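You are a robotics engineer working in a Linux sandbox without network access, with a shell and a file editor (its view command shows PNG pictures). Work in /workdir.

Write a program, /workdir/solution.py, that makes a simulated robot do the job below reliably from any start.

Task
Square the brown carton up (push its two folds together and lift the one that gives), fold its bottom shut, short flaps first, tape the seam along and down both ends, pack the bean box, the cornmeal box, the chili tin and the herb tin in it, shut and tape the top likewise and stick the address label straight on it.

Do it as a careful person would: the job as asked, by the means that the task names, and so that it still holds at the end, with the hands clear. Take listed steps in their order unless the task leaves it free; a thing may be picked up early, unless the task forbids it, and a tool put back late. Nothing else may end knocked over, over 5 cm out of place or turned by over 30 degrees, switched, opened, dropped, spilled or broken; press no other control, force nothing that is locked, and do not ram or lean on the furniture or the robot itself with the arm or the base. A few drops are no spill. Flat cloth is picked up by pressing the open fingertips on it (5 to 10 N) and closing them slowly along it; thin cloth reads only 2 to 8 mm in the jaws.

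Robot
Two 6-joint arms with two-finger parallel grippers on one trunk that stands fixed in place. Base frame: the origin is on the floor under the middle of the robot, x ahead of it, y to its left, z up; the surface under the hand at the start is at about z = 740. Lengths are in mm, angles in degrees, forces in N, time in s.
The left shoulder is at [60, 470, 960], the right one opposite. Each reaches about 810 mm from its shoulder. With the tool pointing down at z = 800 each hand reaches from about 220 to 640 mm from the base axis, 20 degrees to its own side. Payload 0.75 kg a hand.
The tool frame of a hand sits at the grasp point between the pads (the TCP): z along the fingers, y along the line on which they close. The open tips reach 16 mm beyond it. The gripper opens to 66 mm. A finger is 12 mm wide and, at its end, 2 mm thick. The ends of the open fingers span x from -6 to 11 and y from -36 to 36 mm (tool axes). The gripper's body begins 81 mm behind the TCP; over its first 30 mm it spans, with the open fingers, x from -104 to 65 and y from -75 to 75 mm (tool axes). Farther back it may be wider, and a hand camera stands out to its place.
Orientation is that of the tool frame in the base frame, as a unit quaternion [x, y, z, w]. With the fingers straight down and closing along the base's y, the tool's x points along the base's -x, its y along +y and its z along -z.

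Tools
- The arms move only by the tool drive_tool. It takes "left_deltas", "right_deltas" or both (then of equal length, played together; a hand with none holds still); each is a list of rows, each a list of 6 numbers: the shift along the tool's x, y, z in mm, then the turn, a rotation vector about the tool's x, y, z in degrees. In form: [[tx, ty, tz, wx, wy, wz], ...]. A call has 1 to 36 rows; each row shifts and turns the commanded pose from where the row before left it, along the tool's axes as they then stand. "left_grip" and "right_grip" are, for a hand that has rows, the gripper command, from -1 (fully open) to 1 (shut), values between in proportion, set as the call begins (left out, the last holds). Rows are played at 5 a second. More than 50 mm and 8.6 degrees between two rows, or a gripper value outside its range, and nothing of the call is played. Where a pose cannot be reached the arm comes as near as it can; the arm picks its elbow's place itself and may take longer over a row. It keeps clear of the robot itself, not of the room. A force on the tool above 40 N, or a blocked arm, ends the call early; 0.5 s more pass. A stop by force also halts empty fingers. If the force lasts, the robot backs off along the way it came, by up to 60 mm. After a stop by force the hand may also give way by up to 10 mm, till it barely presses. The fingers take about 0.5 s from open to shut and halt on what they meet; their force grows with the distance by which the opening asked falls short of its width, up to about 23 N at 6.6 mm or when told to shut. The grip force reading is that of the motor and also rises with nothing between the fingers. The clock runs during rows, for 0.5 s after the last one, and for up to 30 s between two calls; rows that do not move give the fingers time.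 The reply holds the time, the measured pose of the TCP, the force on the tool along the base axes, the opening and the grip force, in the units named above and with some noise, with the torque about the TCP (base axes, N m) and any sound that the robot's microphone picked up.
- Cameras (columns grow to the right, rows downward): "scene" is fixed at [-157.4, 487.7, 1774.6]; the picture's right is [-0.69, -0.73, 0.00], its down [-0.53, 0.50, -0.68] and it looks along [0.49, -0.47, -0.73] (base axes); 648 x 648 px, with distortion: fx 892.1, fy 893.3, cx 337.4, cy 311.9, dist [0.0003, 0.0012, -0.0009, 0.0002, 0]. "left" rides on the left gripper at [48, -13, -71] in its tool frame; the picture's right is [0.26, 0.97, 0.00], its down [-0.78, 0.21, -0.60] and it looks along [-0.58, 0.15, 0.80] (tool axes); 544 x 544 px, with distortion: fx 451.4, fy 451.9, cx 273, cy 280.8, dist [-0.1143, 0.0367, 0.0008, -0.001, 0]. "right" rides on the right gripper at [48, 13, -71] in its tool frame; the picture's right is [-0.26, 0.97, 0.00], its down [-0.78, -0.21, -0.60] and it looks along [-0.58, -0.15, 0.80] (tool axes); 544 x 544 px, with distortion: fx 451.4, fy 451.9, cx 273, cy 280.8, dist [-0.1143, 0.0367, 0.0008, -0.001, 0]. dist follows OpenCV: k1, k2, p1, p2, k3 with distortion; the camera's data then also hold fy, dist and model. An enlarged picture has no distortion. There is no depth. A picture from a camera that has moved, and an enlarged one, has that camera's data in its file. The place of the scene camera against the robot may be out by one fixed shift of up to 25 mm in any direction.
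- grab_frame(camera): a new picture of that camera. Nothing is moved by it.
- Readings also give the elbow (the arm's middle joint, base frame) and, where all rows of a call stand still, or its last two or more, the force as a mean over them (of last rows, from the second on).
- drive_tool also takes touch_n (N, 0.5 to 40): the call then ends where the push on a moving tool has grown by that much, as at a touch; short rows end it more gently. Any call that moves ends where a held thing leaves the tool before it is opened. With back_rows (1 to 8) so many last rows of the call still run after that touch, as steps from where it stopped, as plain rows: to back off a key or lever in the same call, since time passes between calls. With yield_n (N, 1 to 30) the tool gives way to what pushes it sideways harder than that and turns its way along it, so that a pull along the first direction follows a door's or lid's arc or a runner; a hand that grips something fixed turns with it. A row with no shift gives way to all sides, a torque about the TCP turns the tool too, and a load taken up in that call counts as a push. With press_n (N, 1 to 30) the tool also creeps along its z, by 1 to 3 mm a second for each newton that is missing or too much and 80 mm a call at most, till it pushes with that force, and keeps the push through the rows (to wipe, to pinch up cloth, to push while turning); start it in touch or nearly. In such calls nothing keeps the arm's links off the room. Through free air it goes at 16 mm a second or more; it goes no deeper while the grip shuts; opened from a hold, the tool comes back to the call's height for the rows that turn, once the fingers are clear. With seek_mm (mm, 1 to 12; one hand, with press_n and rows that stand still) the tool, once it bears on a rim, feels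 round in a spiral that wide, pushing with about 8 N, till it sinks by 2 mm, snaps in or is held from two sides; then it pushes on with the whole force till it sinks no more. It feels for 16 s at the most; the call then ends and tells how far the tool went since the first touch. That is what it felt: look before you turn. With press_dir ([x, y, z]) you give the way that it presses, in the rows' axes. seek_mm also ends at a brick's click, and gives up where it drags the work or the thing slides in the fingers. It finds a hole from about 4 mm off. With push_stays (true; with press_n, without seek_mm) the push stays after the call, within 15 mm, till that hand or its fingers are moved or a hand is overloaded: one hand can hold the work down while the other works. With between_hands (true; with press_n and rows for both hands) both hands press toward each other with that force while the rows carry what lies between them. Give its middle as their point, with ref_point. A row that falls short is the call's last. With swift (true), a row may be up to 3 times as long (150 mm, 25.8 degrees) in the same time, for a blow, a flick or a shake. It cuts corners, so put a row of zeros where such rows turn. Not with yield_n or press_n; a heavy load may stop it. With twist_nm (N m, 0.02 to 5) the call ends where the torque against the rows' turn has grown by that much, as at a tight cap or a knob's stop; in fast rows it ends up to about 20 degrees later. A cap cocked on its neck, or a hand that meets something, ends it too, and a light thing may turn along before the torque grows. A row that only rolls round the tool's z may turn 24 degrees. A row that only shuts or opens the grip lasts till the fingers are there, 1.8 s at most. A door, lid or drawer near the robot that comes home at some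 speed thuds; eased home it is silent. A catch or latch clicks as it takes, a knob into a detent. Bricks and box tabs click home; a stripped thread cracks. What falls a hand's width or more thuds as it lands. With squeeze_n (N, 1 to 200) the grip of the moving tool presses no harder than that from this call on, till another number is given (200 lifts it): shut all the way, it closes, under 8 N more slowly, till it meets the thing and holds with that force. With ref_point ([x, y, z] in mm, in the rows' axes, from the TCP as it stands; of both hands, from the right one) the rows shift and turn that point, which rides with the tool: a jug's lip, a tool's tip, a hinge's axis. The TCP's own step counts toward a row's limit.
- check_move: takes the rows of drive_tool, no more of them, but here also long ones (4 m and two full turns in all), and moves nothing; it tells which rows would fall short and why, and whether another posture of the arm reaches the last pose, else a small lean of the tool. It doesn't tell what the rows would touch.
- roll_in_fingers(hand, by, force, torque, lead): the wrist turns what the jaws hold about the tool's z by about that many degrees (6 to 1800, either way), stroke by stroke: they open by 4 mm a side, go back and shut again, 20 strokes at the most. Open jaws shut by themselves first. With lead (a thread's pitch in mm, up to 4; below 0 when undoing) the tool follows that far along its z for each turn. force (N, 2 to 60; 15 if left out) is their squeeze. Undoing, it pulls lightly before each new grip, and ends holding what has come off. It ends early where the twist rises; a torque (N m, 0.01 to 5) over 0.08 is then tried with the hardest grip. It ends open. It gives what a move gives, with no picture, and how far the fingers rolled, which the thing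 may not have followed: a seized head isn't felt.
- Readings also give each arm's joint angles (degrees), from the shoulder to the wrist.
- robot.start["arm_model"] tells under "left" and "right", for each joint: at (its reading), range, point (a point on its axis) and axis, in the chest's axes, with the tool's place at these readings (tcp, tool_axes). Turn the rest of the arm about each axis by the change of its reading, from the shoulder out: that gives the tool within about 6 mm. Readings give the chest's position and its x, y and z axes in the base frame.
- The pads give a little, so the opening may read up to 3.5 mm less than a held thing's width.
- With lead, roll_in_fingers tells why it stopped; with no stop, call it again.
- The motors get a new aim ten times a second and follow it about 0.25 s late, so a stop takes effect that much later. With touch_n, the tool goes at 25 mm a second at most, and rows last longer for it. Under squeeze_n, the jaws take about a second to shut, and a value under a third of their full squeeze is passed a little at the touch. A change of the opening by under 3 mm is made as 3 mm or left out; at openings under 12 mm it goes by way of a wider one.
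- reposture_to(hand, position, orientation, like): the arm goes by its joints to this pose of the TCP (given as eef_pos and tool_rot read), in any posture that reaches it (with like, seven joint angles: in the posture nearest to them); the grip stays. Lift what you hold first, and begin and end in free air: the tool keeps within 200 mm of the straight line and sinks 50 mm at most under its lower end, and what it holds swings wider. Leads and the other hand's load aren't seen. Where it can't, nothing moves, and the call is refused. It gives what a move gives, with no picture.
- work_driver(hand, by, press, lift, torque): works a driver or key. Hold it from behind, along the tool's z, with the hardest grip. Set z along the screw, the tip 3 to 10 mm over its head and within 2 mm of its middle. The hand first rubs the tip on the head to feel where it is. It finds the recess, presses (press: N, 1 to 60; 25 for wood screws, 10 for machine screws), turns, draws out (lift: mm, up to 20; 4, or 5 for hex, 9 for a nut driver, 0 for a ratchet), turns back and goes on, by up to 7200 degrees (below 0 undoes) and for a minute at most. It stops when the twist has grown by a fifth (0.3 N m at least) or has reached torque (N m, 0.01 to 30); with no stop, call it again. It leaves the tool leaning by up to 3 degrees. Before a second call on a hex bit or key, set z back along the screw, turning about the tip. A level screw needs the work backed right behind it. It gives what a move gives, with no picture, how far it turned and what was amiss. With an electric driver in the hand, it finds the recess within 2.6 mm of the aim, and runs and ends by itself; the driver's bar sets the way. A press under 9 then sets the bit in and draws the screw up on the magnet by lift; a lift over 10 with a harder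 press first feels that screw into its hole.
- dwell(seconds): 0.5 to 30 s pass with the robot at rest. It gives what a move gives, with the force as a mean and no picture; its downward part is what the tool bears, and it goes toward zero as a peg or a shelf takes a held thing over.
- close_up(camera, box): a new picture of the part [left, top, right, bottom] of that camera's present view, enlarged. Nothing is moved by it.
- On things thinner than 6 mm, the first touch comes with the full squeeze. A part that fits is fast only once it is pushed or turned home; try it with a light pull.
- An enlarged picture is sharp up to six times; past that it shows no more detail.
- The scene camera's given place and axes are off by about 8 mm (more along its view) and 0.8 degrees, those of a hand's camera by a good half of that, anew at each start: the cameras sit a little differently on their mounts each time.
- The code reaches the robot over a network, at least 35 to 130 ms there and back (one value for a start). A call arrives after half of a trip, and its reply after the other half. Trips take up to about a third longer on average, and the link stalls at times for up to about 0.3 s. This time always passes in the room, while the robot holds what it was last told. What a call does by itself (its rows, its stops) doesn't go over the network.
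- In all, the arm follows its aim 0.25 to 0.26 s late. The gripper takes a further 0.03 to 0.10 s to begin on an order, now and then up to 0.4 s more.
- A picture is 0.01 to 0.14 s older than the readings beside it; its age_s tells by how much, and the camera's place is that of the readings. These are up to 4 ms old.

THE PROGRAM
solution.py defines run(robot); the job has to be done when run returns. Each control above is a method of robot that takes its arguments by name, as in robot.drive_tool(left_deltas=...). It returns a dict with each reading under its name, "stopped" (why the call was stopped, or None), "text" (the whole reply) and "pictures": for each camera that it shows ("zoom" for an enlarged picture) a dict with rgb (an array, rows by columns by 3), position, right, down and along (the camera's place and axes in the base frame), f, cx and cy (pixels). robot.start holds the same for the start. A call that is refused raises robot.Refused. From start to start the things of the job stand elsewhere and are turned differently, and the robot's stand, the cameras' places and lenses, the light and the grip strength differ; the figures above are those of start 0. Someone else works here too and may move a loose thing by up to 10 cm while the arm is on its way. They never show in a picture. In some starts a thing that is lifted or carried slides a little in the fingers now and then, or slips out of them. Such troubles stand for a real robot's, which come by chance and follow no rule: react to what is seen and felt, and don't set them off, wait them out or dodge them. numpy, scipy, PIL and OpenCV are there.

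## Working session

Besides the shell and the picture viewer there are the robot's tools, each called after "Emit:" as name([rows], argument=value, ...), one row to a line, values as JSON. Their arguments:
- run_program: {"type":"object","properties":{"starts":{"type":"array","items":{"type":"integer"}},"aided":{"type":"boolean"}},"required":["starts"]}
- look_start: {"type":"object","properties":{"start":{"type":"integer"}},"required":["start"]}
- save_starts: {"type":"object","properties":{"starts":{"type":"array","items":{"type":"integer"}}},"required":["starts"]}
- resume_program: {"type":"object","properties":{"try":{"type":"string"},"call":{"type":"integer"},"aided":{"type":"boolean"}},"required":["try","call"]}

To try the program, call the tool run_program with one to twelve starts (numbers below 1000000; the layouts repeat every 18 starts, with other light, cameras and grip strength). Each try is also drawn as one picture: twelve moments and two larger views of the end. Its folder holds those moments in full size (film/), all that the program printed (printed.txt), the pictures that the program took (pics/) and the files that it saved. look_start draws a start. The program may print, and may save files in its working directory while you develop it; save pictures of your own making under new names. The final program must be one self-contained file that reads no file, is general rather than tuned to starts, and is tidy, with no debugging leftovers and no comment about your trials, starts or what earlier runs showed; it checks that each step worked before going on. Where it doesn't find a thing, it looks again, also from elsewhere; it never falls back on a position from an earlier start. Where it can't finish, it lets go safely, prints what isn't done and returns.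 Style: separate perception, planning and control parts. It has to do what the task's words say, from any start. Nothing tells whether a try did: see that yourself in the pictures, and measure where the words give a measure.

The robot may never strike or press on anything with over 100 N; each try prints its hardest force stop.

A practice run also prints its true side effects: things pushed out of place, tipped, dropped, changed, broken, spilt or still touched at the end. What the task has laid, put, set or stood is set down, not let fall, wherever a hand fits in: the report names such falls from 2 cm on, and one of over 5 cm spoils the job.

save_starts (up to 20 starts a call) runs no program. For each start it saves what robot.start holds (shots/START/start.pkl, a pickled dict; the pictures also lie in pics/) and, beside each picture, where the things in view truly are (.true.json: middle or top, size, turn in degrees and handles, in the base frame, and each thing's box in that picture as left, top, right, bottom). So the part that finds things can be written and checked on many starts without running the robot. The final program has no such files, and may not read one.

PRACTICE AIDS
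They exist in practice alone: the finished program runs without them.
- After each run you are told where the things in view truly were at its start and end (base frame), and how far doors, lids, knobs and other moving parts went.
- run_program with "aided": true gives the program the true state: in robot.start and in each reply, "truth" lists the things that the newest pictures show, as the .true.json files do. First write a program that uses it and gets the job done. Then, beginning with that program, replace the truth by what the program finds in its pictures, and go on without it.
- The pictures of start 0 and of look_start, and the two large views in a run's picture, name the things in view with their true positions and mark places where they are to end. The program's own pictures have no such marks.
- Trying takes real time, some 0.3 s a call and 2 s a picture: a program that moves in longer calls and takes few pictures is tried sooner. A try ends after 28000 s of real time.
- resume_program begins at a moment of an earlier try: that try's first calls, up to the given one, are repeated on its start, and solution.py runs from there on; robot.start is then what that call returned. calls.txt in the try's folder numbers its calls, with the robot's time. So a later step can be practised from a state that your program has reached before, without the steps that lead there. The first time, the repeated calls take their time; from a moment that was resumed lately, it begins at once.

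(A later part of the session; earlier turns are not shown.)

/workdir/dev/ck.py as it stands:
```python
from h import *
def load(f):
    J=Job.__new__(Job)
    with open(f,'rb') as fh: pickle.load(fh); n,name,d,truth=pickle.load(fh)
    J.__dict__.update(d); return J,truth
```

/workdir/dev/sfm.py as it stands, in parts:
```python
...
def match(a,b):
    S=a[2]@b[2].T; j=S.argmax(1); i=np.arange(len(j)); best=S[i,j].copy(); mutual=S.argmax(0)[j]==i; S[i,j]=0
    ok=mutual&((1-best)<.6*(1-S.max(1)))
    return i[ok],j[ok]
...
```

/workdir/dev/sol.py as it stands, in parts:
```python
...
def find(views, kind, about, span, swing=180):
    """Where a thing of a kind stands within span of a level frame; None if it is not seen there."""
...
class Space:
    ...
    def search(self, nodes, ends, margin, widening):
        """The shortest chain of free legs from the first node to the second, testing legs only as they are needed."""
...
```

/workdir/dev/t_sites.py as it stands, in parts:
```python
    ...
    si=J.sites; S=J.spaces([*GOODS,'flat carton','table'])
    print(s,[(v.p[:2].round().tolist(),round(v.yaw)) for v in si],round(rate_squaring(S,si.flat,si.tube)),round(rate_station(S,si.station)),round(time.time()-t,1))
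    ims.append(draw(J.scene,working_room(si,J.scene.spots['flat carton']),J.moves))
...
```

```bash
cd /workdir; cat parts/65_skills.py | sed -n '56,213p'
```

```text
    def back_off(self, hand):
        """Draws a hand out of whatever it is at, the way that leaves it most room."""
        arm, pose = self.arms[hand], self.hands.pose(hand)
        space = self.space(hand, [arm.load.name] if arm.load else [])
        if space.clearances(self.hands.joints(hand))[0] < Space.MARGIN:
            ways = [[pose.ahead(-back * share).moved(Z * rise * share) for share in (0.3, 0.6, 1)]
                    for back, rise in ((70, 0), (50, 60), (0, 110))]
            postures = [[arm.chain.solve(step, np.sign(arm.q[4])) for step in way] for way in ways]
            rooms = [space.clearances(way).sum() if min(map(slack, way)) > -3 else -np.inf for way in postures]
            self.hands.move({hand: ways[np.argmax(rooms)]}, step=12)

    def snap(self, hand):
        picture = self.hands.robot.grab_frame(camera=hand)["pictures"][hand]
        view = View(picture, hand, self.hands.joints_read(hand), self.hands.opening(hand))
        view.cast = self.casts[hand]
        view.place(self.hands.pose(hand), self.arms[hand].mount)
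        other = self.arms[OTHER[hand]]
        centres, radii = other.chain.balls(self.hands.joints(other.hand), other.tool_balls())
        view.hide(centres[0], radii)
        return view

    def look(self, hand, target, azimuth, tilt, distance):
        """A view of a point from about one direction, in the handiest posture that has room."""
        arm, space, options = self.arms[hand], self.space(hand, opening=FULL_OPENING), []
        for cost, pose in gazes(hand, target, azimuth, tilt, distance):
            q = arm.chain.solve(pose)
            if slack(q) > 4:
                options.append((cost + norm((q - arm.q) * (1, 1, 1, 0.5, 0.5, 0.4)) / 4, q))
        for _, q in sorted(options, key=lambda option: option[0]):
            if space.clearances(q)[0] > Space.MARGIN:
                self.travel(hand, q, FULL_OPENING)
                return self.snap(hand)
        raise Trouble(f"the {hand} hand has no room to look from")

    def tour(self, postures):
        """Views from each hand's postures, one hand after the other."""
        views = []
        for hand in HANDS:
            self.park(OTHER[hand])
            for q in postures[hand]:
                self.travel(hand, vec(*q), FULL_OPENING)
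                views.append(self.snap(hand))
        return views

    def survey(self):
        """Calibrates arms and cameras on the marks of the scene, and finds all the things."""
        views = self.tour({hand: OVERVIEWS[hand] + CALIBRATION_POSTURES[hand] for hand in HANDS})
        self.park("right")
        errors, marks = calibrate(views)
        tops = marks[np.abs(marks[:, 2] - TABLE - GOODS_HEIGHT - 1) < 9, 2]
        rise = Z * (np.median(tops) - TABLE - GOODS_HEIGHT if len(tops) > 10 else 0)
        for hand, arm in self.arms.items():
            arm.q, arm.chain.shoulder = arm.q - arm.offsets + errors[hand][0], arm.nominal.shoulder - rise
            arm.offsets, arm.mount = errors[hand]
            own = [view for view in views if view.hand == hand]
            self.casts[hand] = np.median([np.median(view.chroma()[view.open > 0], 0) for view in own], 0)
            for view in own:
                view.cast = self.casts[hand]
                view.place(arm.chain.pose(view.joints + arm.offsets), arm.mount)
        for name, kind in KINDS.items():
            self.scene.spots[name] = find(views, kind, *SEARCH[name]) or self.seek(name)
        self.scene.fixed, self.scene.bare = [find_leaflet(marks - rise)], bare_places(views, self.scene.spots["flat carton"])

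    def seek(self, name):
        """Looks the table over for a thing."""
        for postures in (OVERVIEWS, CALIBRATION_POSTURES):
            spot = find(self.tour(postures), KINDS[name], *SEARCH[name])
            if spot is not None:
                return spot
        raise Trouble(f"the {name} is not to be seen")

    def relocate(self, hand, name):
        """Finds a thing again that is not where it was last seen; a second view shows what the fingers hid in the first."""
        kind, spot, views = KINDS[name], self.scene.spots[name], []
        middle = np.mean([points.mean(0) for _, _, points in kind.marks], 0)
        for azimuth in (-45, -110):
            views.append(self.look(hand, (spot or self.scene.spots[name]) @ middle, azimuth * SIDE[hand], 12, 400))
            spot = find(views, kind, self.scene.spots[name], 200)
        self.scene.spots[name] = spot or self.seek(name)

    def verify(self, view, name):
        """Corrects a thing's spot from a near view; raises Trouble where it has been moved."""
        spot = find([view], KINDS[name], self.scene.spots[name], 15, 12)
        if spot is None:
            self.relocate(view.hand, name)
            raise Trouble(f"the {name} was not where it had been")
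        self.scene.spots[name] = spot
        return spot

    def reach_round(self, hand, pose):
        """Takes the open fingers round a thing; where one lands on it, tries again a little to that side. Gives the pose."""
        hands = self.hands
        for _ in range(4):
            hands.move({hand: pose}, step=12)
            lever = -hands.moment(hand) @ pose.x
            if abs(lever) < 0.2 or (pose.p - hands.pose(hand).p) @ pose.z < 4:
                return pose
            hands.move({hand: pose.ahead(-35)})
            pose = pose.moved(4.5 * np.sign(lever) * pose.y)
            hands.move({hand: pose.ahead(-35)})
        raise Trouble("the fingers do not get round it")

    def pick(self, hand, name, grasp, skew=BASE):
        """Lifts a box or tin off the table; grasp is the tool's pose in its frame once it is held."""
        arm, body = self.arms[hand], blocks_of(GOODS[name], grasp.inv())[0]
        self.travel(hand, hover(self.scene.spots[name] @ skew @ grasp), FULL_OPENING)
        pose = self.verify(self.snap(hand), name) @ skew @ grasp
        self.hands.move({hand: pose.ahead(-40)}, opening={hand: GRASP_OPENING if skew is BASE else FULL_OPENING})
        self.hands.settle(hand)
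        pose = self.reach_round(hand, pose)
        self.hands.grip(hand, 0, squeeze_n=12)
        arm.load, arm.opening = Load(name, grasp, body.balls(), 1.2, body.pose.p), GOODS_WIDTH
        self.hands.move({hand: [pose.moved(Z * 15), pose.moved(Z * 70)]}, step=15)
        self.check_hold(hand)

    def check_hold(self, hand):
        """Where a hand has lost its load, finds that again and raises Trouble."""
        arm = self.arms[hand]
        name, held = arm.load.name, self.hands.pose(hand) @ arm.load.grasp.inv()
        if not -8 < self.hands.opening(hand) - (GOODS_WIDTH if name in GOODS else HANDLE_WIDTH) < 6:
            arm.load, self.scene.spots[name] = None, level(*held.p[:2], TABLE, held.yaw)
            self.hands.grip(hand, FULL_OPENING)
            self.relocate(hand, name)
            raise Trouble(f"the {name} is not in the hand")

    def set_down(self, hand, place):
        name, pose = self.arms[hand].load.name, place @ self.arms[hand].load.grasp
        self.travel(hand, pose.moved(Z * 70), without=[name])
        self.check_hold(hand)
        self.hands.move({hand: pose.moved(Z * 12)}, step=20)
        self.hands.move({hand: pose}, step=5)
        self.arms[hand].load, self.scene.spots[name] = None, place
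        self.hands.grip(hand, GRASP_OPENING)
        self.hands.move({hand: [pose.ahead(-40), hover(pose)]})

    def shift(self, name, places):
        """Takes a box or tin to one of the places; False if no hand can."""
        plan = plan_shift(self.spaces([name]), name, self.scene.spots[name], places)
        if plan is None:
            return False
        hand, skew, grasp, place = plan
        self.park(OTHER[hand])
        self.pick(hand, name, grasp, skew)
        self.set_down(hand, place)
        return True

    def bring(self, name, space, grasps, room):
        """Takes a box or tin out of a room to where the arm of a space can get it, if need be by way of another place."""
        def places(arm_space, choice, blocks):
            return (place for place in free_places(self.scene, name, blocks) if best_grasp(arm_space, place, choice)[0] > 9)

        if self.shift(name, places(space, grasps, room)):
            return True
        left, plumb = self.spaces([name])["left"], goods_grasps(name, [0])
        flat = blocks_of(FLAT, self.scene.spots["flat carton"]) if "flat carton" in self.scene.spots else []
        return (best_grasp(left, self.scene.spots[name], plumb)[0] <= 6
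                and self.shift(name, places(left, plumb, [Box(block.pose, -block.half - 25, block.half + 25) for block in flat]))
                and self.shift(name, places(space, grasps, room)))
```

```bash
cd /workdir; cat > dev/mkscenes.py <<'EOF'
"""dumps /tmp/sceneS.pkl from the newest survey checkpoint of each start"""
import ck,glob,pickle,re
for f in sorted(glob.glob('/workdir/runs/*/ck_*01make_room.pkl')):
    s=re.search(r'start(\d+)',f).group(1); J,t=ck.load(f); pickle.dump(J.scene,open(f'/tmp/scene{s}.pkl','wb'))
EOF
./py dev/mkscenes.py; ls /tmp/scene*.pkl | tr -d 'a-z/.' | sort -n | tr '\n' ' '; sed -i 's/round(rate_station(S,si.station)),/round(rate_station(S,si.station)),round(squeeze_limit(si.flat,7.6)),len(J.moves),/' dev/t_sites.py; ./py dev/t_sites.py 0 1 2 3 4 5 6 7 8 9 10 11 12 13 32 33 34 35 30 24 2>&1 | grep -v "^    " | cut -c1-150
```

```text
0 1 2 3 4 5 6 7 8 9 10 11 12 13 18 20 24 27 28 30 32 33 34 35 0 [([419.0, -158.0], 0), ([419.0, -200.0], 0), ([380.0, -155.0], -8)] 22 21 21 2 3.2
1 [([400.0, -120.0], 0), ([400.0, -200.0], 0), ([380.0, -155.0], -8)] 20 20 22 3 3.6
2 [([369.0, -155.0], -1), ([368.0, -200.0], -1), ([380.0, -155.0], -8)] 17 18 24 2 3.4
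3 [([385.0, -90.0], 0), ([385.0, -200.0], 0), ([380.0, -155.0], -8)] 14 21 23 1 2.2
4 [([400.0, -120.0], 0), ([400.0, -200.0], 0), ([380.0, -155.0], -8)] 20 15 22 4 10.8
5 [([385.0, -150.0], 0), ([385.0, -220.0], 0), ([380.0, -155.0], -8)] 10 13 23 5 15.4
6 [([350.0, -166.0], -2), ([348.0, -200.0], -2), ([380.0, -165.0], -8)] 14 6 24 2 3.2
7 [([400.0, -120.0], 0), ([400.0, -200.0], 0), ([380.0, -155.0], -8)] 20 22 22 3 3.6
8 [([400.0, -120.0], 0), ([400.0, -200.0], 0), ([380.0, -155.0], -8)] 20 22 22 1 2.2
9 [([385.0, -120.0], 0), ([385.0, -200.0], 0), ([380.0, -155.0], -8)] 12 16 23 2 3.2
10 [([370.0, -158.0], 0), ([370.0, -200.0], 0), ([380.0, -155.0], -8)] 17 17 24 2 2.6
11 [([374.0, -108.0], 0), ([374.0, -200.0], 0), ([380.0, -155.0], -8)] 17 22 24 3 6.6
12 [([400.0, -175.0], -8), ([397.0, -200.0], -8), ([390.0, -165.0], -8)] 12 8 18 3 3.5
13 [([368.0, -58.0], -1), ([366.0, -200.0], -1), ([380.0, -145.0], -8)] 17 16 24 1 2.1
32 [([385.0, -120.0], -8), ([371.0, -219.0], -8), ([380.0, -155.0], -2)] 1 5 19 4 3.8
33 [([400.0, -90.0], 0), ([400.0, -200.0], 0), ([380.0, -155.0], -8)] 20 22 22 1 1.9
34 [([400.0, -120.0], 0), ([400.0, -200.0], 0), ([380.0, -155.0], -8)] 16 13 22 2 2.8
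35 [([400.0, -120.0], 0), ([400.0, -200.0], 0), ([380.0, -155.0], -8)] 17 13 22 2 3.2
30 [([400.0, -175.0], -8), ([397.0, -200.0], -8), ([390.0, -165.0], -8)] 12 8 18 3 3.5
24 [([348.0, -165.0], -2), ([347.0, -200.0], -2), ([380.0, -165.0], -8)] 14 4 25 2 3.3
```

```bash
cd /workdir; sed -n '/before 06tape/,$p' runs/104_start18/log.txt | grep -v "^   fit" | cut -c1-210 | head -40; cat dev/tp.py
```

```text
== CK 200 before 06tape t=435.5
   find red [ 584.8 -586.4  740. ] 4.8 score 1.8
  at -40 slant 34 rock -15 tcp [-187   30   -7] roller [121   9 -43] tilt -3 yaw 0 e [-1  5 -5] Mz -0.73 F [ 4  0 -6] 25.2 [ 379 -156]
  at -12 slant 34 rock -15 tcp [-187   30   -7] roller [122   7 -15] tilt -3 yaw 1 e [-2  6 -7] Mz -0.84 F [ 6  0 -7] 25.2 [ 379 -156]
  roll F  -44(2) -40R -36 -32R -28(4) -24 -20 -16 -12R(4) -8 -4 0 4R(7) 8 12
  at 89 slant 33 rock -6 tcp [-189   31   -8] roller [84 18 15] tilt -3 yaw 3 e [-8 12  2] Mz -0.12 F [-2  2 12] 22.3 [ 379 -156]
  at 53 slant 33 rock -8 tcp [-188   31   -8] roller [63  6 15] tilt -1 yaw 4 e [-4  5 -4] Mz -0.40 F [4 1 8] 22.7 [ 379 -156]
  at -49 slant 32 rock -9 tcp [-188   30   -9] roller [-39   1  14] tilt -1 yaw 3 e [-3  1 -3] Mz -0.38 F [ 3  0 10] 22.7 [ 379 -155]
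  roll T  89(-3) 89 89 83R 77(-0) 71 65R 59 53(4) 47 41R 35 29(3) 23R 17 11 5R(3) -1 -7 -13R -19(4) -25 -31R -37 -43(3) -49R -55 -61 -67R(3) -73 -79 -85R -91(3) -97 -103R
  at -20 slant 31 rock 14 tcp [-193   31  -12] roller [-129    5  -39] tilt -3 yaw -3 e [ 5 -1 -3] Mz 0.78 F [-4  1 -9] 24.1 snap, [ 379 -159]
  at -23 slant 29 rock 15 tcp [-193   32  -12] roller [-132    3  -44] tilt -3 yaw -4 e [6 1 0] Mz 0.43 F [-4  1  0] 24.5 [ 379 -159]
  roll N  -26R(1) -20 -14 -9 -6(6) -8 -13R -18 -23R(6) -28 -33 -38 -43(6)
  contrasts 26 21 16 13 13 15 21 33 46 57 62 66 59 57 56 -1 64 64 -1 74 72 | bare {'T': 0, 'F': 0, 'N': 1}
   find red [ 596.  -577.6  740. ] 6.0 score 1.8
  at -20 slant 34 rock 11 tcp [-189   30   -9] roller [-129   18  -29] tilt -3 yaw -1 e [ 2  0 -1] Mz 0.57 F [-5  2 -6] 23.4 snap [ 378 -156]
  at -23 slant 33 rock 13 tcp [-189   31  -10] roller [-129   19  -38] tilt -4 yaw -2 e [ 6 -1 -1] Mz 0.30 F [-4  0 -1] 23.8 [ 378 -156]
  roll N  -26(-3) -20 -14 -9 -6(6) -8 -13 -18 -23(6) -28 -33 -38 -43(6)
  contrasts 26 21 16 13 13 15 20 33 47 57 61 66 59 56 56 -2 65 64 -1 74 72 | bare {'T': 0, 'F': 0, 'N': 1}
   find red [ 590.4 -600.   740. ] 1.5 score 1.73
  at -20 slant 34 rock 9 tcp [-188   30   -9] roller [-130   25  -25] tilt -2 yaw 0 e [-1  1 -1] Mz 0.65 F [-6  3 -6] 22.7 [ 377 -159]
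  at -23 slant 34 rock 13 tcp [-189   32  -10] roller [-129   21  -34] tilt -4 yaw -2 e [4 1 1] Mz 0.42 F [-5  2 -1] 23.8 [ 377 -154]
  roll N  -26(-4) -20 -14 -9 -6(5) -8 -13 -18 -23(5) -28 -33 -38 -43(4)
  contrasts 26 22 17 14 14 15 20 32 47 56 61 66 58 57 56 -1 65 64 -0 75 73 | bare {'T': 0, 'F': 0, 'N': 1}
   find red [ 588.  -600.8  740. ] 0.3 score 1.74
  at -20 slant 36 rock 10 tcp [-188   31   -8] roller [-130   28  -24] tilt -3 yaw 2 e [-1  1  0] Mz 0.57 F [-6  3 -6] 23.0 [ 376 -150]
  at -23 slant 34 rock 13 tcp [-188   31   -9] roller [-129   21  -36] tilt -4 yaw -2 e [5 0 0] Mz 0.39 F [-4  2  0] 23.8 [ 376 -150]
  roll N  -26(-4) -20 -14 -9 -6(5) -8 -13 -18 -23(5) -28 -33 -38 -43(6)
  contrasts 28 22 18 14 14 15 20 32 46 55 61 66 59 56 58 -1 64 64 -1 75 73 | bare {'T': 0, 'F': 0, 'N': 1}
   find red [ 590.4 -598.4  740. ] 1.9 score 1.75
  at -20 slant 35 rock 9 tcp [-188   32   -9] roller [-129   27  -23] tilt -3 yaw 1 e [-1  1 -1] Mz 0.58 F [-5  2 -4] 23.0 [ 375 -152]
  at -23 slant 33 rock 13 tcp [-188   31   -9] roller [-128   21  -33] tilt -4 yaw -2 e [5 0 0] Mz 0.42 F [-6  1  0] 23.8 [ 375 -149]
  roll N  -26(-3) -20 -14 -9 -6(5) -8 -13 -18 -23(5) -28 -33 -38 -43(5)
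  contrasts 26 22 17 15 14 16 21 31 46 56 61 66 58 57 57 -0 66 64 -1 75 73 | bare {'T': 0, 'F': 0, 'N': 1}
   find red [ 586.4 -601.6  740. ] 0.1 score 1.75
  at -20 slant 37 rock 9 tcp [-183   31   -6] roller [-130   32  -24] tilt -3 yaw 2 e [ 4  1 -3] Mz 0.70 F [-6  2 -8] 23.8 [ 375 -148]
  at -23 slant 35 rock 11 tcp [-182   32   -6] roller [-129   26  -28] tilt -3 yaw -0 e [ 7  0 -1] Mz 0.26 F [-4  1 -1] 24.1 [ 375 -147]
  roll N  -26(-1) -20 -14 -9 -6(7) -8 -13 -18 -23(7) -28 -33 -38 -43(7)
  RETRY 583 the tape did not take ['tape:2068']
   carton [383.0, -66.0, 866.0] 174.0 90 in [375.0, -143.0, 911.0] kb=90 kt=-1 kw=92 fb=90 ft=2 lb=90 lt=-0 lw=88 rb=90 rt=0 rw=88
   est [ 370.5 -144.8  916.5] yaw -6.4 corner 87.7 [89.7 89.8 83.7 84.3]
from stage import *
def held(slant,x=-184,z=-7): return Pose((x,32.6,z),axes(lean(X,slant),x=-X))
def gun_true(P,K):
    t=P.truth['red tape gun']; c=vec(*t['centre']); d=vec(*t['handles'][0])-c
    return c,d
def gun_fit(P,J):
    from scipy.optimize import least_squares
    H=J.hands; t=P.truth['red tape gun']; T=H.pose('right'); c=T.inv()@vec(*t['centre']); h=T.inv()@vec(*t['handles'][0])
    def G(v): return Pose(v[2:],rot(Z,v[1])@held(v[0]).R.T)
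    def res(v): g=G(v); return np.r_[g@vec(-141.5,50.5,0)-c,g@vec(-234.6,32.6,0)-h]
    v=least_squares(res,np.r_[35,0,GUN_HELD.inv().p]).x
    return v,T@G(v),G(v).inv().p
def glog(P,J,tag=''):
    H=J.hands; t=P.truth['red tape gun']; T=H.pose('right'); v,G,tcp=gun_fit(P,J); K=J.scene.carton
    c=vec(*P.truth['brown carton inside']['top']); g=level(c[0],c[1],K.pose.p[2],wrap(P.truth['brown carton']['yaw']-K.pose.yaw,180)+K.pose.yaw).inv()@G
    log(f'  {tag} slant {v[0]:.0f} rock {v[1]:.0f} tcp',tcp.round().astype(int),'roller',g.p.round().astype(int),'tilt %.0f yaw %.0f'%(np.degrees(g.z[2]),np.degrees(g.z[0])),'e',(T.p-H.arms['right'].aim.p).round().astype(int),'Mz %.2f'%(vec(*H.reply['right_moment'])@T.z),'F',H.force('right').round().astype(int),H.opening('right'),*H.sounds.split(),c[:2].astype(int)); H.sounds=''
def wound(K,place,Hd,wind,force):
    G=gun_at(K,*place); T=G@Hd
    return Push(T.turned(G.z,wind),K.pose.R@vec(*force),G.p)

def watch(P,J,every=False):
    """logs each roll with the places of its rips"""
    H=J.hands
    def see(t,x=0):
        if 'red tape gun' in P.truth: K=J.scene.carton; P.peek(K.pose.p+Z*40+X*x*.7,260); glog(P,J,t)
    _roll=Job.roll
    def roll(s,carton,face,places,force,*a):
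        k=0 if face==TOP else 1; out=['R' if H.heard('rip') else '']
        try:
            for n,(p,(r,ah)) in enumerate(zip(places,_roll(s,carton,face,places,force,*a))):
                out.append(f"{p[k]:.0f}{'R' if H.heard('rip') else ''}"+(f"({ah:.0f})" if n%4==0 else '')); H.sounds=H.sounds.replace('rip','')
                if n in(1,8,25) or (every and face==TOP and n%2): see(f'at {p[k]:.0f}',p[0])
                yield r,ah
        finally: log('  roll','FLNRT'[face],*out)
    Job.roll=roll
    _tc=sol.tape_contrast; got=[]
    def tc(v,s): c=_tc(v,s); got.append(c); return c
    sol.tape_contrast=tc
    _st=Job.sight_tape
    def st(s):
        got.clear(); b=_st(s); log('  contrasts',' '.join(f'{100*c:.0f}' for c in got),'| bare',{'FLNRT'[f]:len(v) for f,v in b.items()}); return b
    Job.sight_tape=st
    _sl=sol.slide
    def slide(v,m,a,span,*r):
        o=_sl(v,m,a,span,*r)
        if span<10 and getattr(P,'step',0)>0: log('   find',m[0][0],o[0].p,round(o[0].yaw,1),'score',round(o[1],2))
        return o
    sol.slide=slide
    _rc=Job.recover
    def attempt(s,step):
        for retry in range(s.RETRIES+1):
            try:
                if retry: s.recover()
                return step()
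            except Trouble as e:
                log('  RETRY',P.calls,e,[f'{f.name}:{f.lineno}' for f in traceback.extract_tb(e.__traceback__)[1:]])
                if J.scene.carton is not None or J.lying is not None: report(P,J)
                if retry==s.RETRIES: raise
    Job.attempt=attempt
    _ro=Space.route
    def route(s,goal):
        try: return _ro(s,goal)
        except Trouble: pickle.dump((s,goal),open(f'route_{P.calls}.pkl','wb')); raise
    Space.route=route
    _rr=Worker.reach_round
    def rr(s,h,p):
        o=_rr(s,h,p)
        if o is not p: log('  reach_round shifted',(o.p-p.p)@p.y)
        return o
    Worker.reach_round=rr
    return see
```

```bash
cd /workdir; cat > dev/t_near.py <<'EOF'
import glob,re,sys
for f in sorted(glob.glob(f'/workdir/runs/{sys.argv[1]}_start*/log.txt')):
    L=open(f).read().splitlines(); fresh=True; step='';cnt=0
    for i,l in enumerate(L):
        if l.startswith('== CK'): step=l.split()[4][:2]
        if 'find red' in l: fresh=True
        if l.startswith('  roll T'): fresh=False
        if l.startswith('  roll N'):
            a=[re.search(r'slant (\S+) rock (\S+).*roller \[(.*?)\]',x) for x in L[i-2:i]]
            c=next((x for x in L[i:i+12] if 'contrasts' in x),'')
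            cnt+=fresh
            if cnt>3: continue
            print(f.split('/')[3],step,'fresh' if fresh else '     ',*[f"s{m[1]} r{m[2]} [{m[3]}]" for m in a if m],re.sub(r' -?\d+(?=[ (]|$)(?!R)','',l[8:]),c[c.find('|'):])
EOF
./py dev/t_near.py 104 | cut -c1-175
```

```text
104_start18 06       s31 r14 [-129    5  -39] s29 r15 [-132    3  -44]   -26R(1)(6) -13R -23R(6)(6) | bare {'T': 0, 'F': 0, 'N': 1}
104_start18 06 fresh s34 r11 [-129   18  -29] s33 r13 [-129   19  -38]  (-3)(6)(6)(6) | bare {'T': 0, 'F': 0, 'N': 1}
104_start18 06 fresh s34 r9 [-130   25  -25] s34 r13 [-129   21  -34]  (-4)(5)(5)(4) | bare {'T': 0, 'F': 0, 'N': 1}
104_start18 06 fresh s36 r10 [-130   28  -24] s34 r13 [-129   21  -36]  (-4)(5)(5)(6) | bare {'T': 0, 'F': 0, 'N': 1}
104_start20 06       s33 r8 [-130   17  -23] s31 r11 [-130    9  -31]  (-4) -14R -6R(2) -13R(2) -33R(2) | bare {'T': 0, 'F': 0, 'N': 0}
104_start20 13       s30 r11 [-127    4  -33] s27 r11 [-127   -7  -32]   -26R(-0) -6R(3) -18R(2) -28R -43R(1) | bare {'T': 0, 'F': 0, 'N': 0}
104_start24 06       s27 r10 [-132   -5  -31] s24 r11 [-132  -13  -33]  R(-5)(-1)(-0)(-1) | bare {'T': 0, 'F': 3, 'N': 0}
104_start27 06       s28 r10 [-132   -6  -27] s27 r11 [-132  -10  -30]   -26R(1) -9R(4) -18R(4) -33R(4) | bare {'T': 0, 'F': 0, 'N': 0}
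104_start27 13       s33 r9 [-127   10  -23] s33 r10 [-126    7  -28]   -26R(-2) -9R(4) -18R(4) -38R(2) | bare {'T': 0, 'F': 0, 'N': 0}
104_start28 06       s30 r11 [-130    7  -30] s27 r12 [-132    1  -34]   -26R(-2) -6R(1) -18R(1) -33R(1) | bare {'T': 0, 'F': 0, 'N': 0}
104_start28 13       s29 r10 [-126    1  -31] s26 r13 [-129   -9  -37]  R(-6)(-1)(-1) -28R(-2) | bare {'T': 0, 'F': 0, 'N': 0}
104_start32 06       s29 r10 [-130   -1  -27] s25 r11 [-132  -12  -31]  R(-2) -9R(1) -18R(2) -33R(1) | bare {'T': 0, 'F': 0, 'N': 0}
104_start32 13       s31 r10 [-126    6  -28] s27 r11 [-127   -2  -29]   -26R(-1) -9R(2) -18R(2) -33R(1) | bare {'T': 0, 'F': 0, 'N': 0}
104_start33 06       s29 r11 [-130    5  -28] s28 r12 [-132    1  -31]   -26R(-4) -9R(-0) -18R(-0) -33R(-0) | bare {'T': 0, 'F': 0, 'N': 0}
104_start33 13       s30 r10 [-125    2  -28] s27 r11 [-126   -5  -31]   -26R(-1) -9R(3) -18R(3) -33R(2) | bare {'T': 0, 'F': 0, 'N': 0}
104_start34 06       s30 r11 [-130    6  -32] s28 r12 [-130    2  -34]  R(-2)(2)(2) -28R(2) | bare {'T': 0, 'F': 0, 'N': 0}
104_start34 13       s30 r10 [-127    4  -31] s27 r12 [-128   -2  -31]   -26R(0) -6R(3) -18R(3) -33R -43R(2) | bare {'T': 0, 'F': 0, 'N': 0}
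104_start35 06       s29 r10 [-131   -3  -34] s26 r10 [-131  -11  -30]  R(-6)(-3)(-3) -33R(-4) | bare {'T': 0, 'F': 0, 'N': 1}
104_start35 06 fresh s34 r7 [-131   19  -21] s32 r9 [-129   15  -27]  (-3)(3)(3) -33R(2) | bare {'T': 0, 'F': 0, 'N': 1}
104_start35 06 fresh s37 r30 [-161   45  -87] s36 r33 [-164   50  -91]  (4)(5)(7) | bare {'T': 0, 'F': 0, 'N': 1}
104_start35 06 fresh s38 r29 [-163   45  -83]  (8)(10) | bare {'T': 0, 'F': 0, 'N': 1}
```

```bash
cd /workdir; cat > dev/t_rock.py <<'EOF'
import glob,re,sys,numpy as np
np.set_printoptions(precision=2,suppress=True,linewidth=200)
rows=[]
for f in sorted(glob.glob('/workdir/runs/10[1-4]_start*/log.txt')+glob.glob('/workdir/runs/099_start*/log.txt')):
    s=int(f.split('start')[1].split('/')[0]); fresh=1
    for l in open(f):
        if 'find red' in l: fresh=1
        if l.startswith('  roll T'): fresh=0
        m=re.match(r'  at (\S+) slant (\S+) rock (\S+) tcp \[(.*?)\] roller \[(.*?)\] tilt (\S+) yaw (\S+) e \[(.*?)\] Mz (\S+) F \[(.*?)\] (\S+)',l)
        if m: rows.append([s,int(f.split('/')[3][:3]),fresh]+[float(x) for g in m.groups() for x in g.split()])
R=np.array(rows); s,run,fresh,at,sl,rock=R[:,:6].T; tcp=R[:,6:9]; ro=R[:,9:12]; e=R[:,14:17]; Mz=R[:,17]; op=R[:,21]
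N=(ro[:,0]<-115)&(ro[:,0]>-140)&(run==104)
for k in range(6,17): 
    m=(rock==k)&(ro[:,0]<-115)&(ro[:,0]>-140); print(k,np.sort(op[m]))
A=np.c_[np.ones(N.sum()),op[N]-23,e[N,2],at[N]==-23]; y=ro[N,2]-at[N]
c=np.linalg.lstsq(A,y,rcond=None)[0]; print('z err',y.mean(),y.std(),c,(A@c-y).std())
A=np.c_[np.ones(N.sum()),rock[N]-10,e[N,2],at[N]==-23,tcp[N,0]+188]; c=np.linalg.lstsq(A,y,rcond=None)[0]; print(c,(A@c-y).std())
for k in range(-18,-4,2):
    m=(np.abs(rock-k-.5)<1)&(ro[:,0]>115); print(k,np.sort(op[m])[::3])
EOF
./py dev/t_rock.py
```

```text
6 []
7 [22.6 22.8 23.  23.1]
8 [22.4 22.4 22.4 22.4 22.6 22.6 22.6 23.3]
9 [22.4 22.4 22.4 22.4 22.6 22.7 22.7 22.7 22.8 22.8 22.8 22.9 23.  23.  23.  23.  23.  23.  23.  23.  23.2 23.8 23.8]
10 [22.  22.2 22.4 22.6 22.6 22.6 22.7 22.7 22.7 22.7 22.8 22.8 22.8 22.9 22.9 23.  23.  23.  23.  23.  23.  23.  23.  23.  23.  23.  23.  23.1 23.2 23.4 23.4 23.4 23.4 23.4 23.4 23.5]
11 [22.4 22.4 22.7 22.7 22.8 22.8 22.9 22.9 22.9 23.  23.  23.  23.  23.1 23.1 23.2 23.4 23.4 23.4 23.4 24.1 24.1]
12 [23.  23.  23.2 23.2 23.4 23.4 23.4 23.4 23.4 23.8]
13 [23.  23.8 23.8 23.8 23.8 23.8 23.8 23.8 23.8 23.8 23.8 23.8 23.8 23.8 23.8 23.8 23.8 23.8 23.8 23.8 23.8 24.1 24.1 24.1]
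14 [24.1 24.1 24.1 24.1 24.1 24.1 24.1 24.1 24.1 24.5]
15 [24.5]
16 []
z err -9.235294117647058 4.2059166322475265 [-5.7  -2.82  0.88 -4.38] 3.094830383295407
[-5.56 -2.14  0.93 -0.85  0.45] 1.2440375386171991
-18 [26.]
-16 [24.1 24.7 24.8 24.9 25.  25.1 25.1 25.4 25.7]
-14 [24.1 24.1 24.1 24.2 24.2 24.3 24.4 24.4 24.4 24.4 24.5 24.5 24.5 24.6 24.8]
-12 [23.8]
-10 []
-8 []
-6 []
```

```bash
cd /workdir; sed -n '/before 06tape/,$p' runs/104_start35/log.txt | grep -v "^   fit" | cut -c1-170 | sed -n '10,44p'; cat dev/rep.py
```

```text
  at -20 slant 29 rock 10 tcp [-196   33  -15] roller [-131   -3  -34] tilt -1 yaw -5 e [-2  1 -2] Mz 1.22 F [-6  3 -9] 22.9 snap, [ 373 -151]
  at -23 slant 26 rock 10 tcp [-196   34  -15] roller [-131  -11  -30] tilt -0 yaw -7 e [-3  3  3] Mz 0.56 F [-8  1  1] 23.0 [ 373 -150]
  roll N R -26(-6) -20 -14 -9 -6(-3) -8 -13 -18 -23(-3) -28 -33R -38 -43(-4)
  contrasts 24 22 22 25 28 35 46 56 62 68 70 72 53 51 50 0 52 44 -0 61 58 | bare {'T': 0, 'F': 0, 'N': 1}
   find red [ 534.4 -630.4  740. ] 0.6 score 1.4
  at -20 slant 34 rock 7 tcp [-187   34  -11] roller [-131   19  -21] tilt -1 yaw 1 e [-1  1  0] Mz 0.74 F [-6  2 -6] 22.6 snap [ 373 -147]
  at -23 slant 32 rock 9 tcp [-188   34  -12] roller [-129   15  -27] tilt -2 yaw -1 e [3 1 0] Mz 0.53 F [-6  1  0] 23.0 [ 373 -147]
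  roll N  -26(-3) -20 -14 -9 -6(3) -8 -13 -18 -23(3) -28 -33R -38 -43(2)
  contrasts 26 24 24 24 29 35 45 56 62 67 69 71 53 52 50 0 53 46 0 66 61 | bare {'T': 0, 'F': 0, 'N': 1}
   find red [ 528.  -641.6  740. ] -2.5 score 1.09
  STOP 594 stopped in row 2 (right hand): the force on the tool passed its limit at 40 N (the readings are from after the stop); the commanded pose is now the measured on
  RETRY 594 stopped in row 2 (right hand): the force on the tool passed its limit at 40 N (the readings are from after the stop); the commanded pose is now the measured o
   carton [377.0, -66.0, 866.0] 176.0 90 in [372.0, -143.0, 911.0] kb=90 kt=-1 kw=93 fb=90 ft=2 lb=90 lt=-0 lw=87 rb=90 rt=0 rw=87
   est [ 365.9 -143.6  916.5] yaw -4.7 corner 88.2 [91.2 96.1 47.  79.7]
  contrasts 24 23 23 23 27 33 45 55 62 67 70 72 53 51 51 -1 51 42 0 66 60 | bare {'T': 0, 'F': 0, 'N': 1}
   find red [ 535.2 -656.8  740. ] 6.4 score 0.27
   find red [ 432.  -543.2  740. ] 42.9 score 0.77
   find red [ 431.2 -542.4  740. ] 43.3 score 0.79
  RETRY 620 the tape gun was not where it had been ['tape:2056', 'take_gun:1919', 'verify:1546']
   carton [377.0, -66.0, 866.0] 176.0 90 in [372.0, -143.0, 911.0] kb=90 kt=-1 kw=93 fb=90 ft=2 lb=90 lt=-0 lw=87 rb=90 rt=0 rw=87
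   est [ 365.9 -143.3  916.5] yaw -4.5 corner 88.6 [91.7 96.6 86.3 80.1]
  contrasts 24 23 23 25 27 34 46 55 63 67 70 70 54 52 50 1 51 45 -0 67 58 | bare {'T': 0, 'F': 0, 'N': 1}
   find red [ 428.8 -539.2  740. ] 41.0 score 0.87
  at -20 slant 37 rock 30 tcp [-200   46   -9] roller [-161   45  -87] tilt -13 yaw -3 e [ 6 -2 -5] Mz 0.74 F [-4  0 -9] 22.5 snap thud [ 372 -145]
  at -23 slant 36 rock 33 tcp [-201   45   -9] roller [-164   50  -91] tilt -15 yaw -5 e [ 7 -1 -1] Mz 0.24 F [-2  1 -2] 23.5 [ 372 -145]
  roll N  -26(4) -20 -14 -9 -6(5) -8 -13 -18 -23(7) -28 -33
  contrasts 25 24 24 25 28 34 45 56 63 67 70 71 54 51 51 1 52 46 -1 66 59 | bare {'T': 0, 'F': 0, 'N': 1}
   find red [ 533.6 -616.   740. ] 2.7 score 0.77
  at -20 slant 38 rock 29 tcp [-191   48  -10] roller [-163   45  -83] tilt -13 yaw -4 e [10 -3 -5] Mz 0.78 F [ -2   1 -11] 22.4 [ 371 -144]
  roll N  -26(8) -20 -14 -9 -6(10) -8 -13 -18
  contrasts 24 24 22 24 28 33 43 54 62 67 70 72 54 51 50 -0 52 43 -1 65 60 | bare {'T': 0, 'F': 0, 'N': 1}
   find red [ 526.4 -622.4  740. ] 3.2 score 0.84
  at -20 slant 38 rock 29 tcp [-193   47  -10] roller [-162   45  -85] tilt -13 yaw -4 e [ 8 -2 -7] Mz 0.75 F [ -3  -1 -11] 22.3 [ 370 -142]
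  roll N  -26(7) -20 -14 -9 -6(9) -8 -13 -18
  contrasts 26 23 23 25 28 34 44 54 62 68 69 71 54 52 52 -0 54 43 -0 66 61 | bare {'T': 0, 'F': 0, 'N': 1}
"""rep.py run first last: readings of calls"""
import sys,pickle,glob,numpy as np
np.set_printoptions(precision=1,suppress=True,linewidth=200)
def replies(run):
    f=open(sorted(glob.glob(f'/workdir/runs/{run}*/replies.pkl'),key=len)[0],'rb'); out={}
    while True:
        try: n,r=pickle.load(f); out[n]=r
        except EOFError: return out
if __name__=='__main__':
    R=replies(sys.argv[1]); hs=sys.argv[4:] or ['left','right']
    for n in range(int(sys.argv[2]),int(sys.argv[3])+1):
        r=R.get(n)
        if r and 'left_eef_pos' in r: print(n,r['time'],*[f"{h[0]} {np.round(r[h+'_eef_pos']).astype(int)} F{np.round(r[h+'_ft_force']).astype(int)} op {r[h+'_opening']} g {r[h+'_grip_force']}" for h in hs],r.get('heard') or '',(r.get('stopped') or '')[:80])
```

```bash
cd /workdir; ./py dev/rep.py 104_start35 570 597 right | cut -c1-120; cat > dev/t_gv.py <<'EOF'
"""views of the gun from the right hand: t_gv.py run"""
import glob,pickle,sys,numpy as np
for f in sorted(glob.glob(f'/workdir/runs/{sys.argv[1]}/v*_right.pkl')):
    d=pickle.load(open(f,'rb')); p=d['r']['right_eef_pos']
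    t=[x for x in d['truth'] or [] if x['name']=='red tape gun']
    if t and p[1]<-400 and d['r']['time']>400: print(f.split('/')[-1][:-4],d['r']['time'],t[0]['centre'],t[0]['yaw'],t[0].get('tilt'),t[0]['handles'])
EOF
./py dev/t_gv.py 104_start35 | head -14
```

```text
570 1020.4 r [ 229 -126 1228] F[-2 -2 -8] op 22.7 g 32.6  
571 1025.2 r [ 342 -602  867] F[ 2  0 -1] op 22.6 g 33.7  
572 1026.9 r [ 337 -598  786] F[ 1  0 -3] op 22.6 g 33.1  
573 1027.9 r [ 338 -595  785] F[-2  1 -2] op 22.6 g 32.7  
574 1028.9 r [ 338 -597  785] F[-1 -1 -5] op 22.6 g 32.8  
575 1030.3 r [ 340 -597  763] F[-2  1 -1] op 22.6 g 33.6  
576 1031.7 r [ 341 -597  761] F[-2  1  2] op 39.5 g 0.1  
577 1034.0 r [ 282 -604  848] F[ 2 -2 -2] op 39.5 g 0.2  
578 1035.6 r [ 281 -604  848] F[ 2 -2 -2] op 39.5 g 0.0  
580 1042.6 r [ 406 -169 1158] F[-3 -4 -3] op 65.5 g 0.1  
582 1043.8 r [ 406 -170 1186] F[-4 -3 -4] op 65.5 g 0.1  
584 1046.1 r [ 573 -247 1037] F[-9 -3 -3] op 65.5 g 0.0  
586 1050.3 r [ 161 -221 1041] F[0 2 2] op 65.5 g 0.0  
588 1052.9 r [ 161 -222 1040] F[1 2 2] op 65.5 g 0.0  
590 1055.8 r [ 289 -594 1026] F[ 1 -1  2] op 65.5 g 0.0  
592 1061.2 r [ 299 -599  836] F[ 1 -1  1] op 47.5 g 0.0  
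593 1063.1 r [ 341 -596  758] F[-2  2  2] op 47.5 g 0.1  
594 1064.2 r [ 342 -596  758] F[1 0 1] op 21.9 g 33.2  stopped in row 2 (right hand): the force on the tool passed its l
596 1066.8 r [ 319 -601  863] F[ 1  1 -6] op 21.8 g 32.8  
597 1067.7 r [ 319 -602  863] F[ 0  0 -7] op 21.8 g 32.7  
v113_right 961.9 [401.0, -582.0, 769.0] 0.0 0 [[307.0, -599.0, 769.0]]
v122_right 1055.8 [395.0, -587.0, 769.0] -5.0 0 [[300.0, -595.0, 769.0]]
v132_right 1092.9 [338.0, -617.0, 767.0] 43.0 176 [[258.0, -669.0, 761.0]]
v133_right 1096.2 [337.0, -617.0, 767.0] 43.0 176 [[257.0, -668.0, 761.0]]
v134_right 1100.8 [336.0, -616.0, 767.0] 43.0 176 [[256.0, -667.0, 761.0]]
v144_right 1126.5 [328.0, -611.0, 767.0] 42.0 175 [[247.0, -661.0, 761.0]]
v153_right 1221.2 [400.0, -607.0, 767.0] 2.0 176 [[306.0, -594.0, 761.0]]
v161_right 1311.8 [393.0, -615.0, 767.0] 3.0 176 [[299.0, -603.0, 761.0]]
v169_right 1399.2 [396.0, -612.0, 767.0] 3.0 176 [[302.0, -600.0, 761.0]]
v178_right 1488.6 [395.0, -603.0, 767.0] 3.0 175 [[301.0, -590.0, 761.0]]
v186_right 1581.2 [392.0, -607.0, 767.0] 2.0 176 [[298.0, -594.0, 761.0]]
v197_right 1674.5 [392.0, -606.0, 767.0] 2.0 176 [[298.0, -592.0, 761.0]]
```

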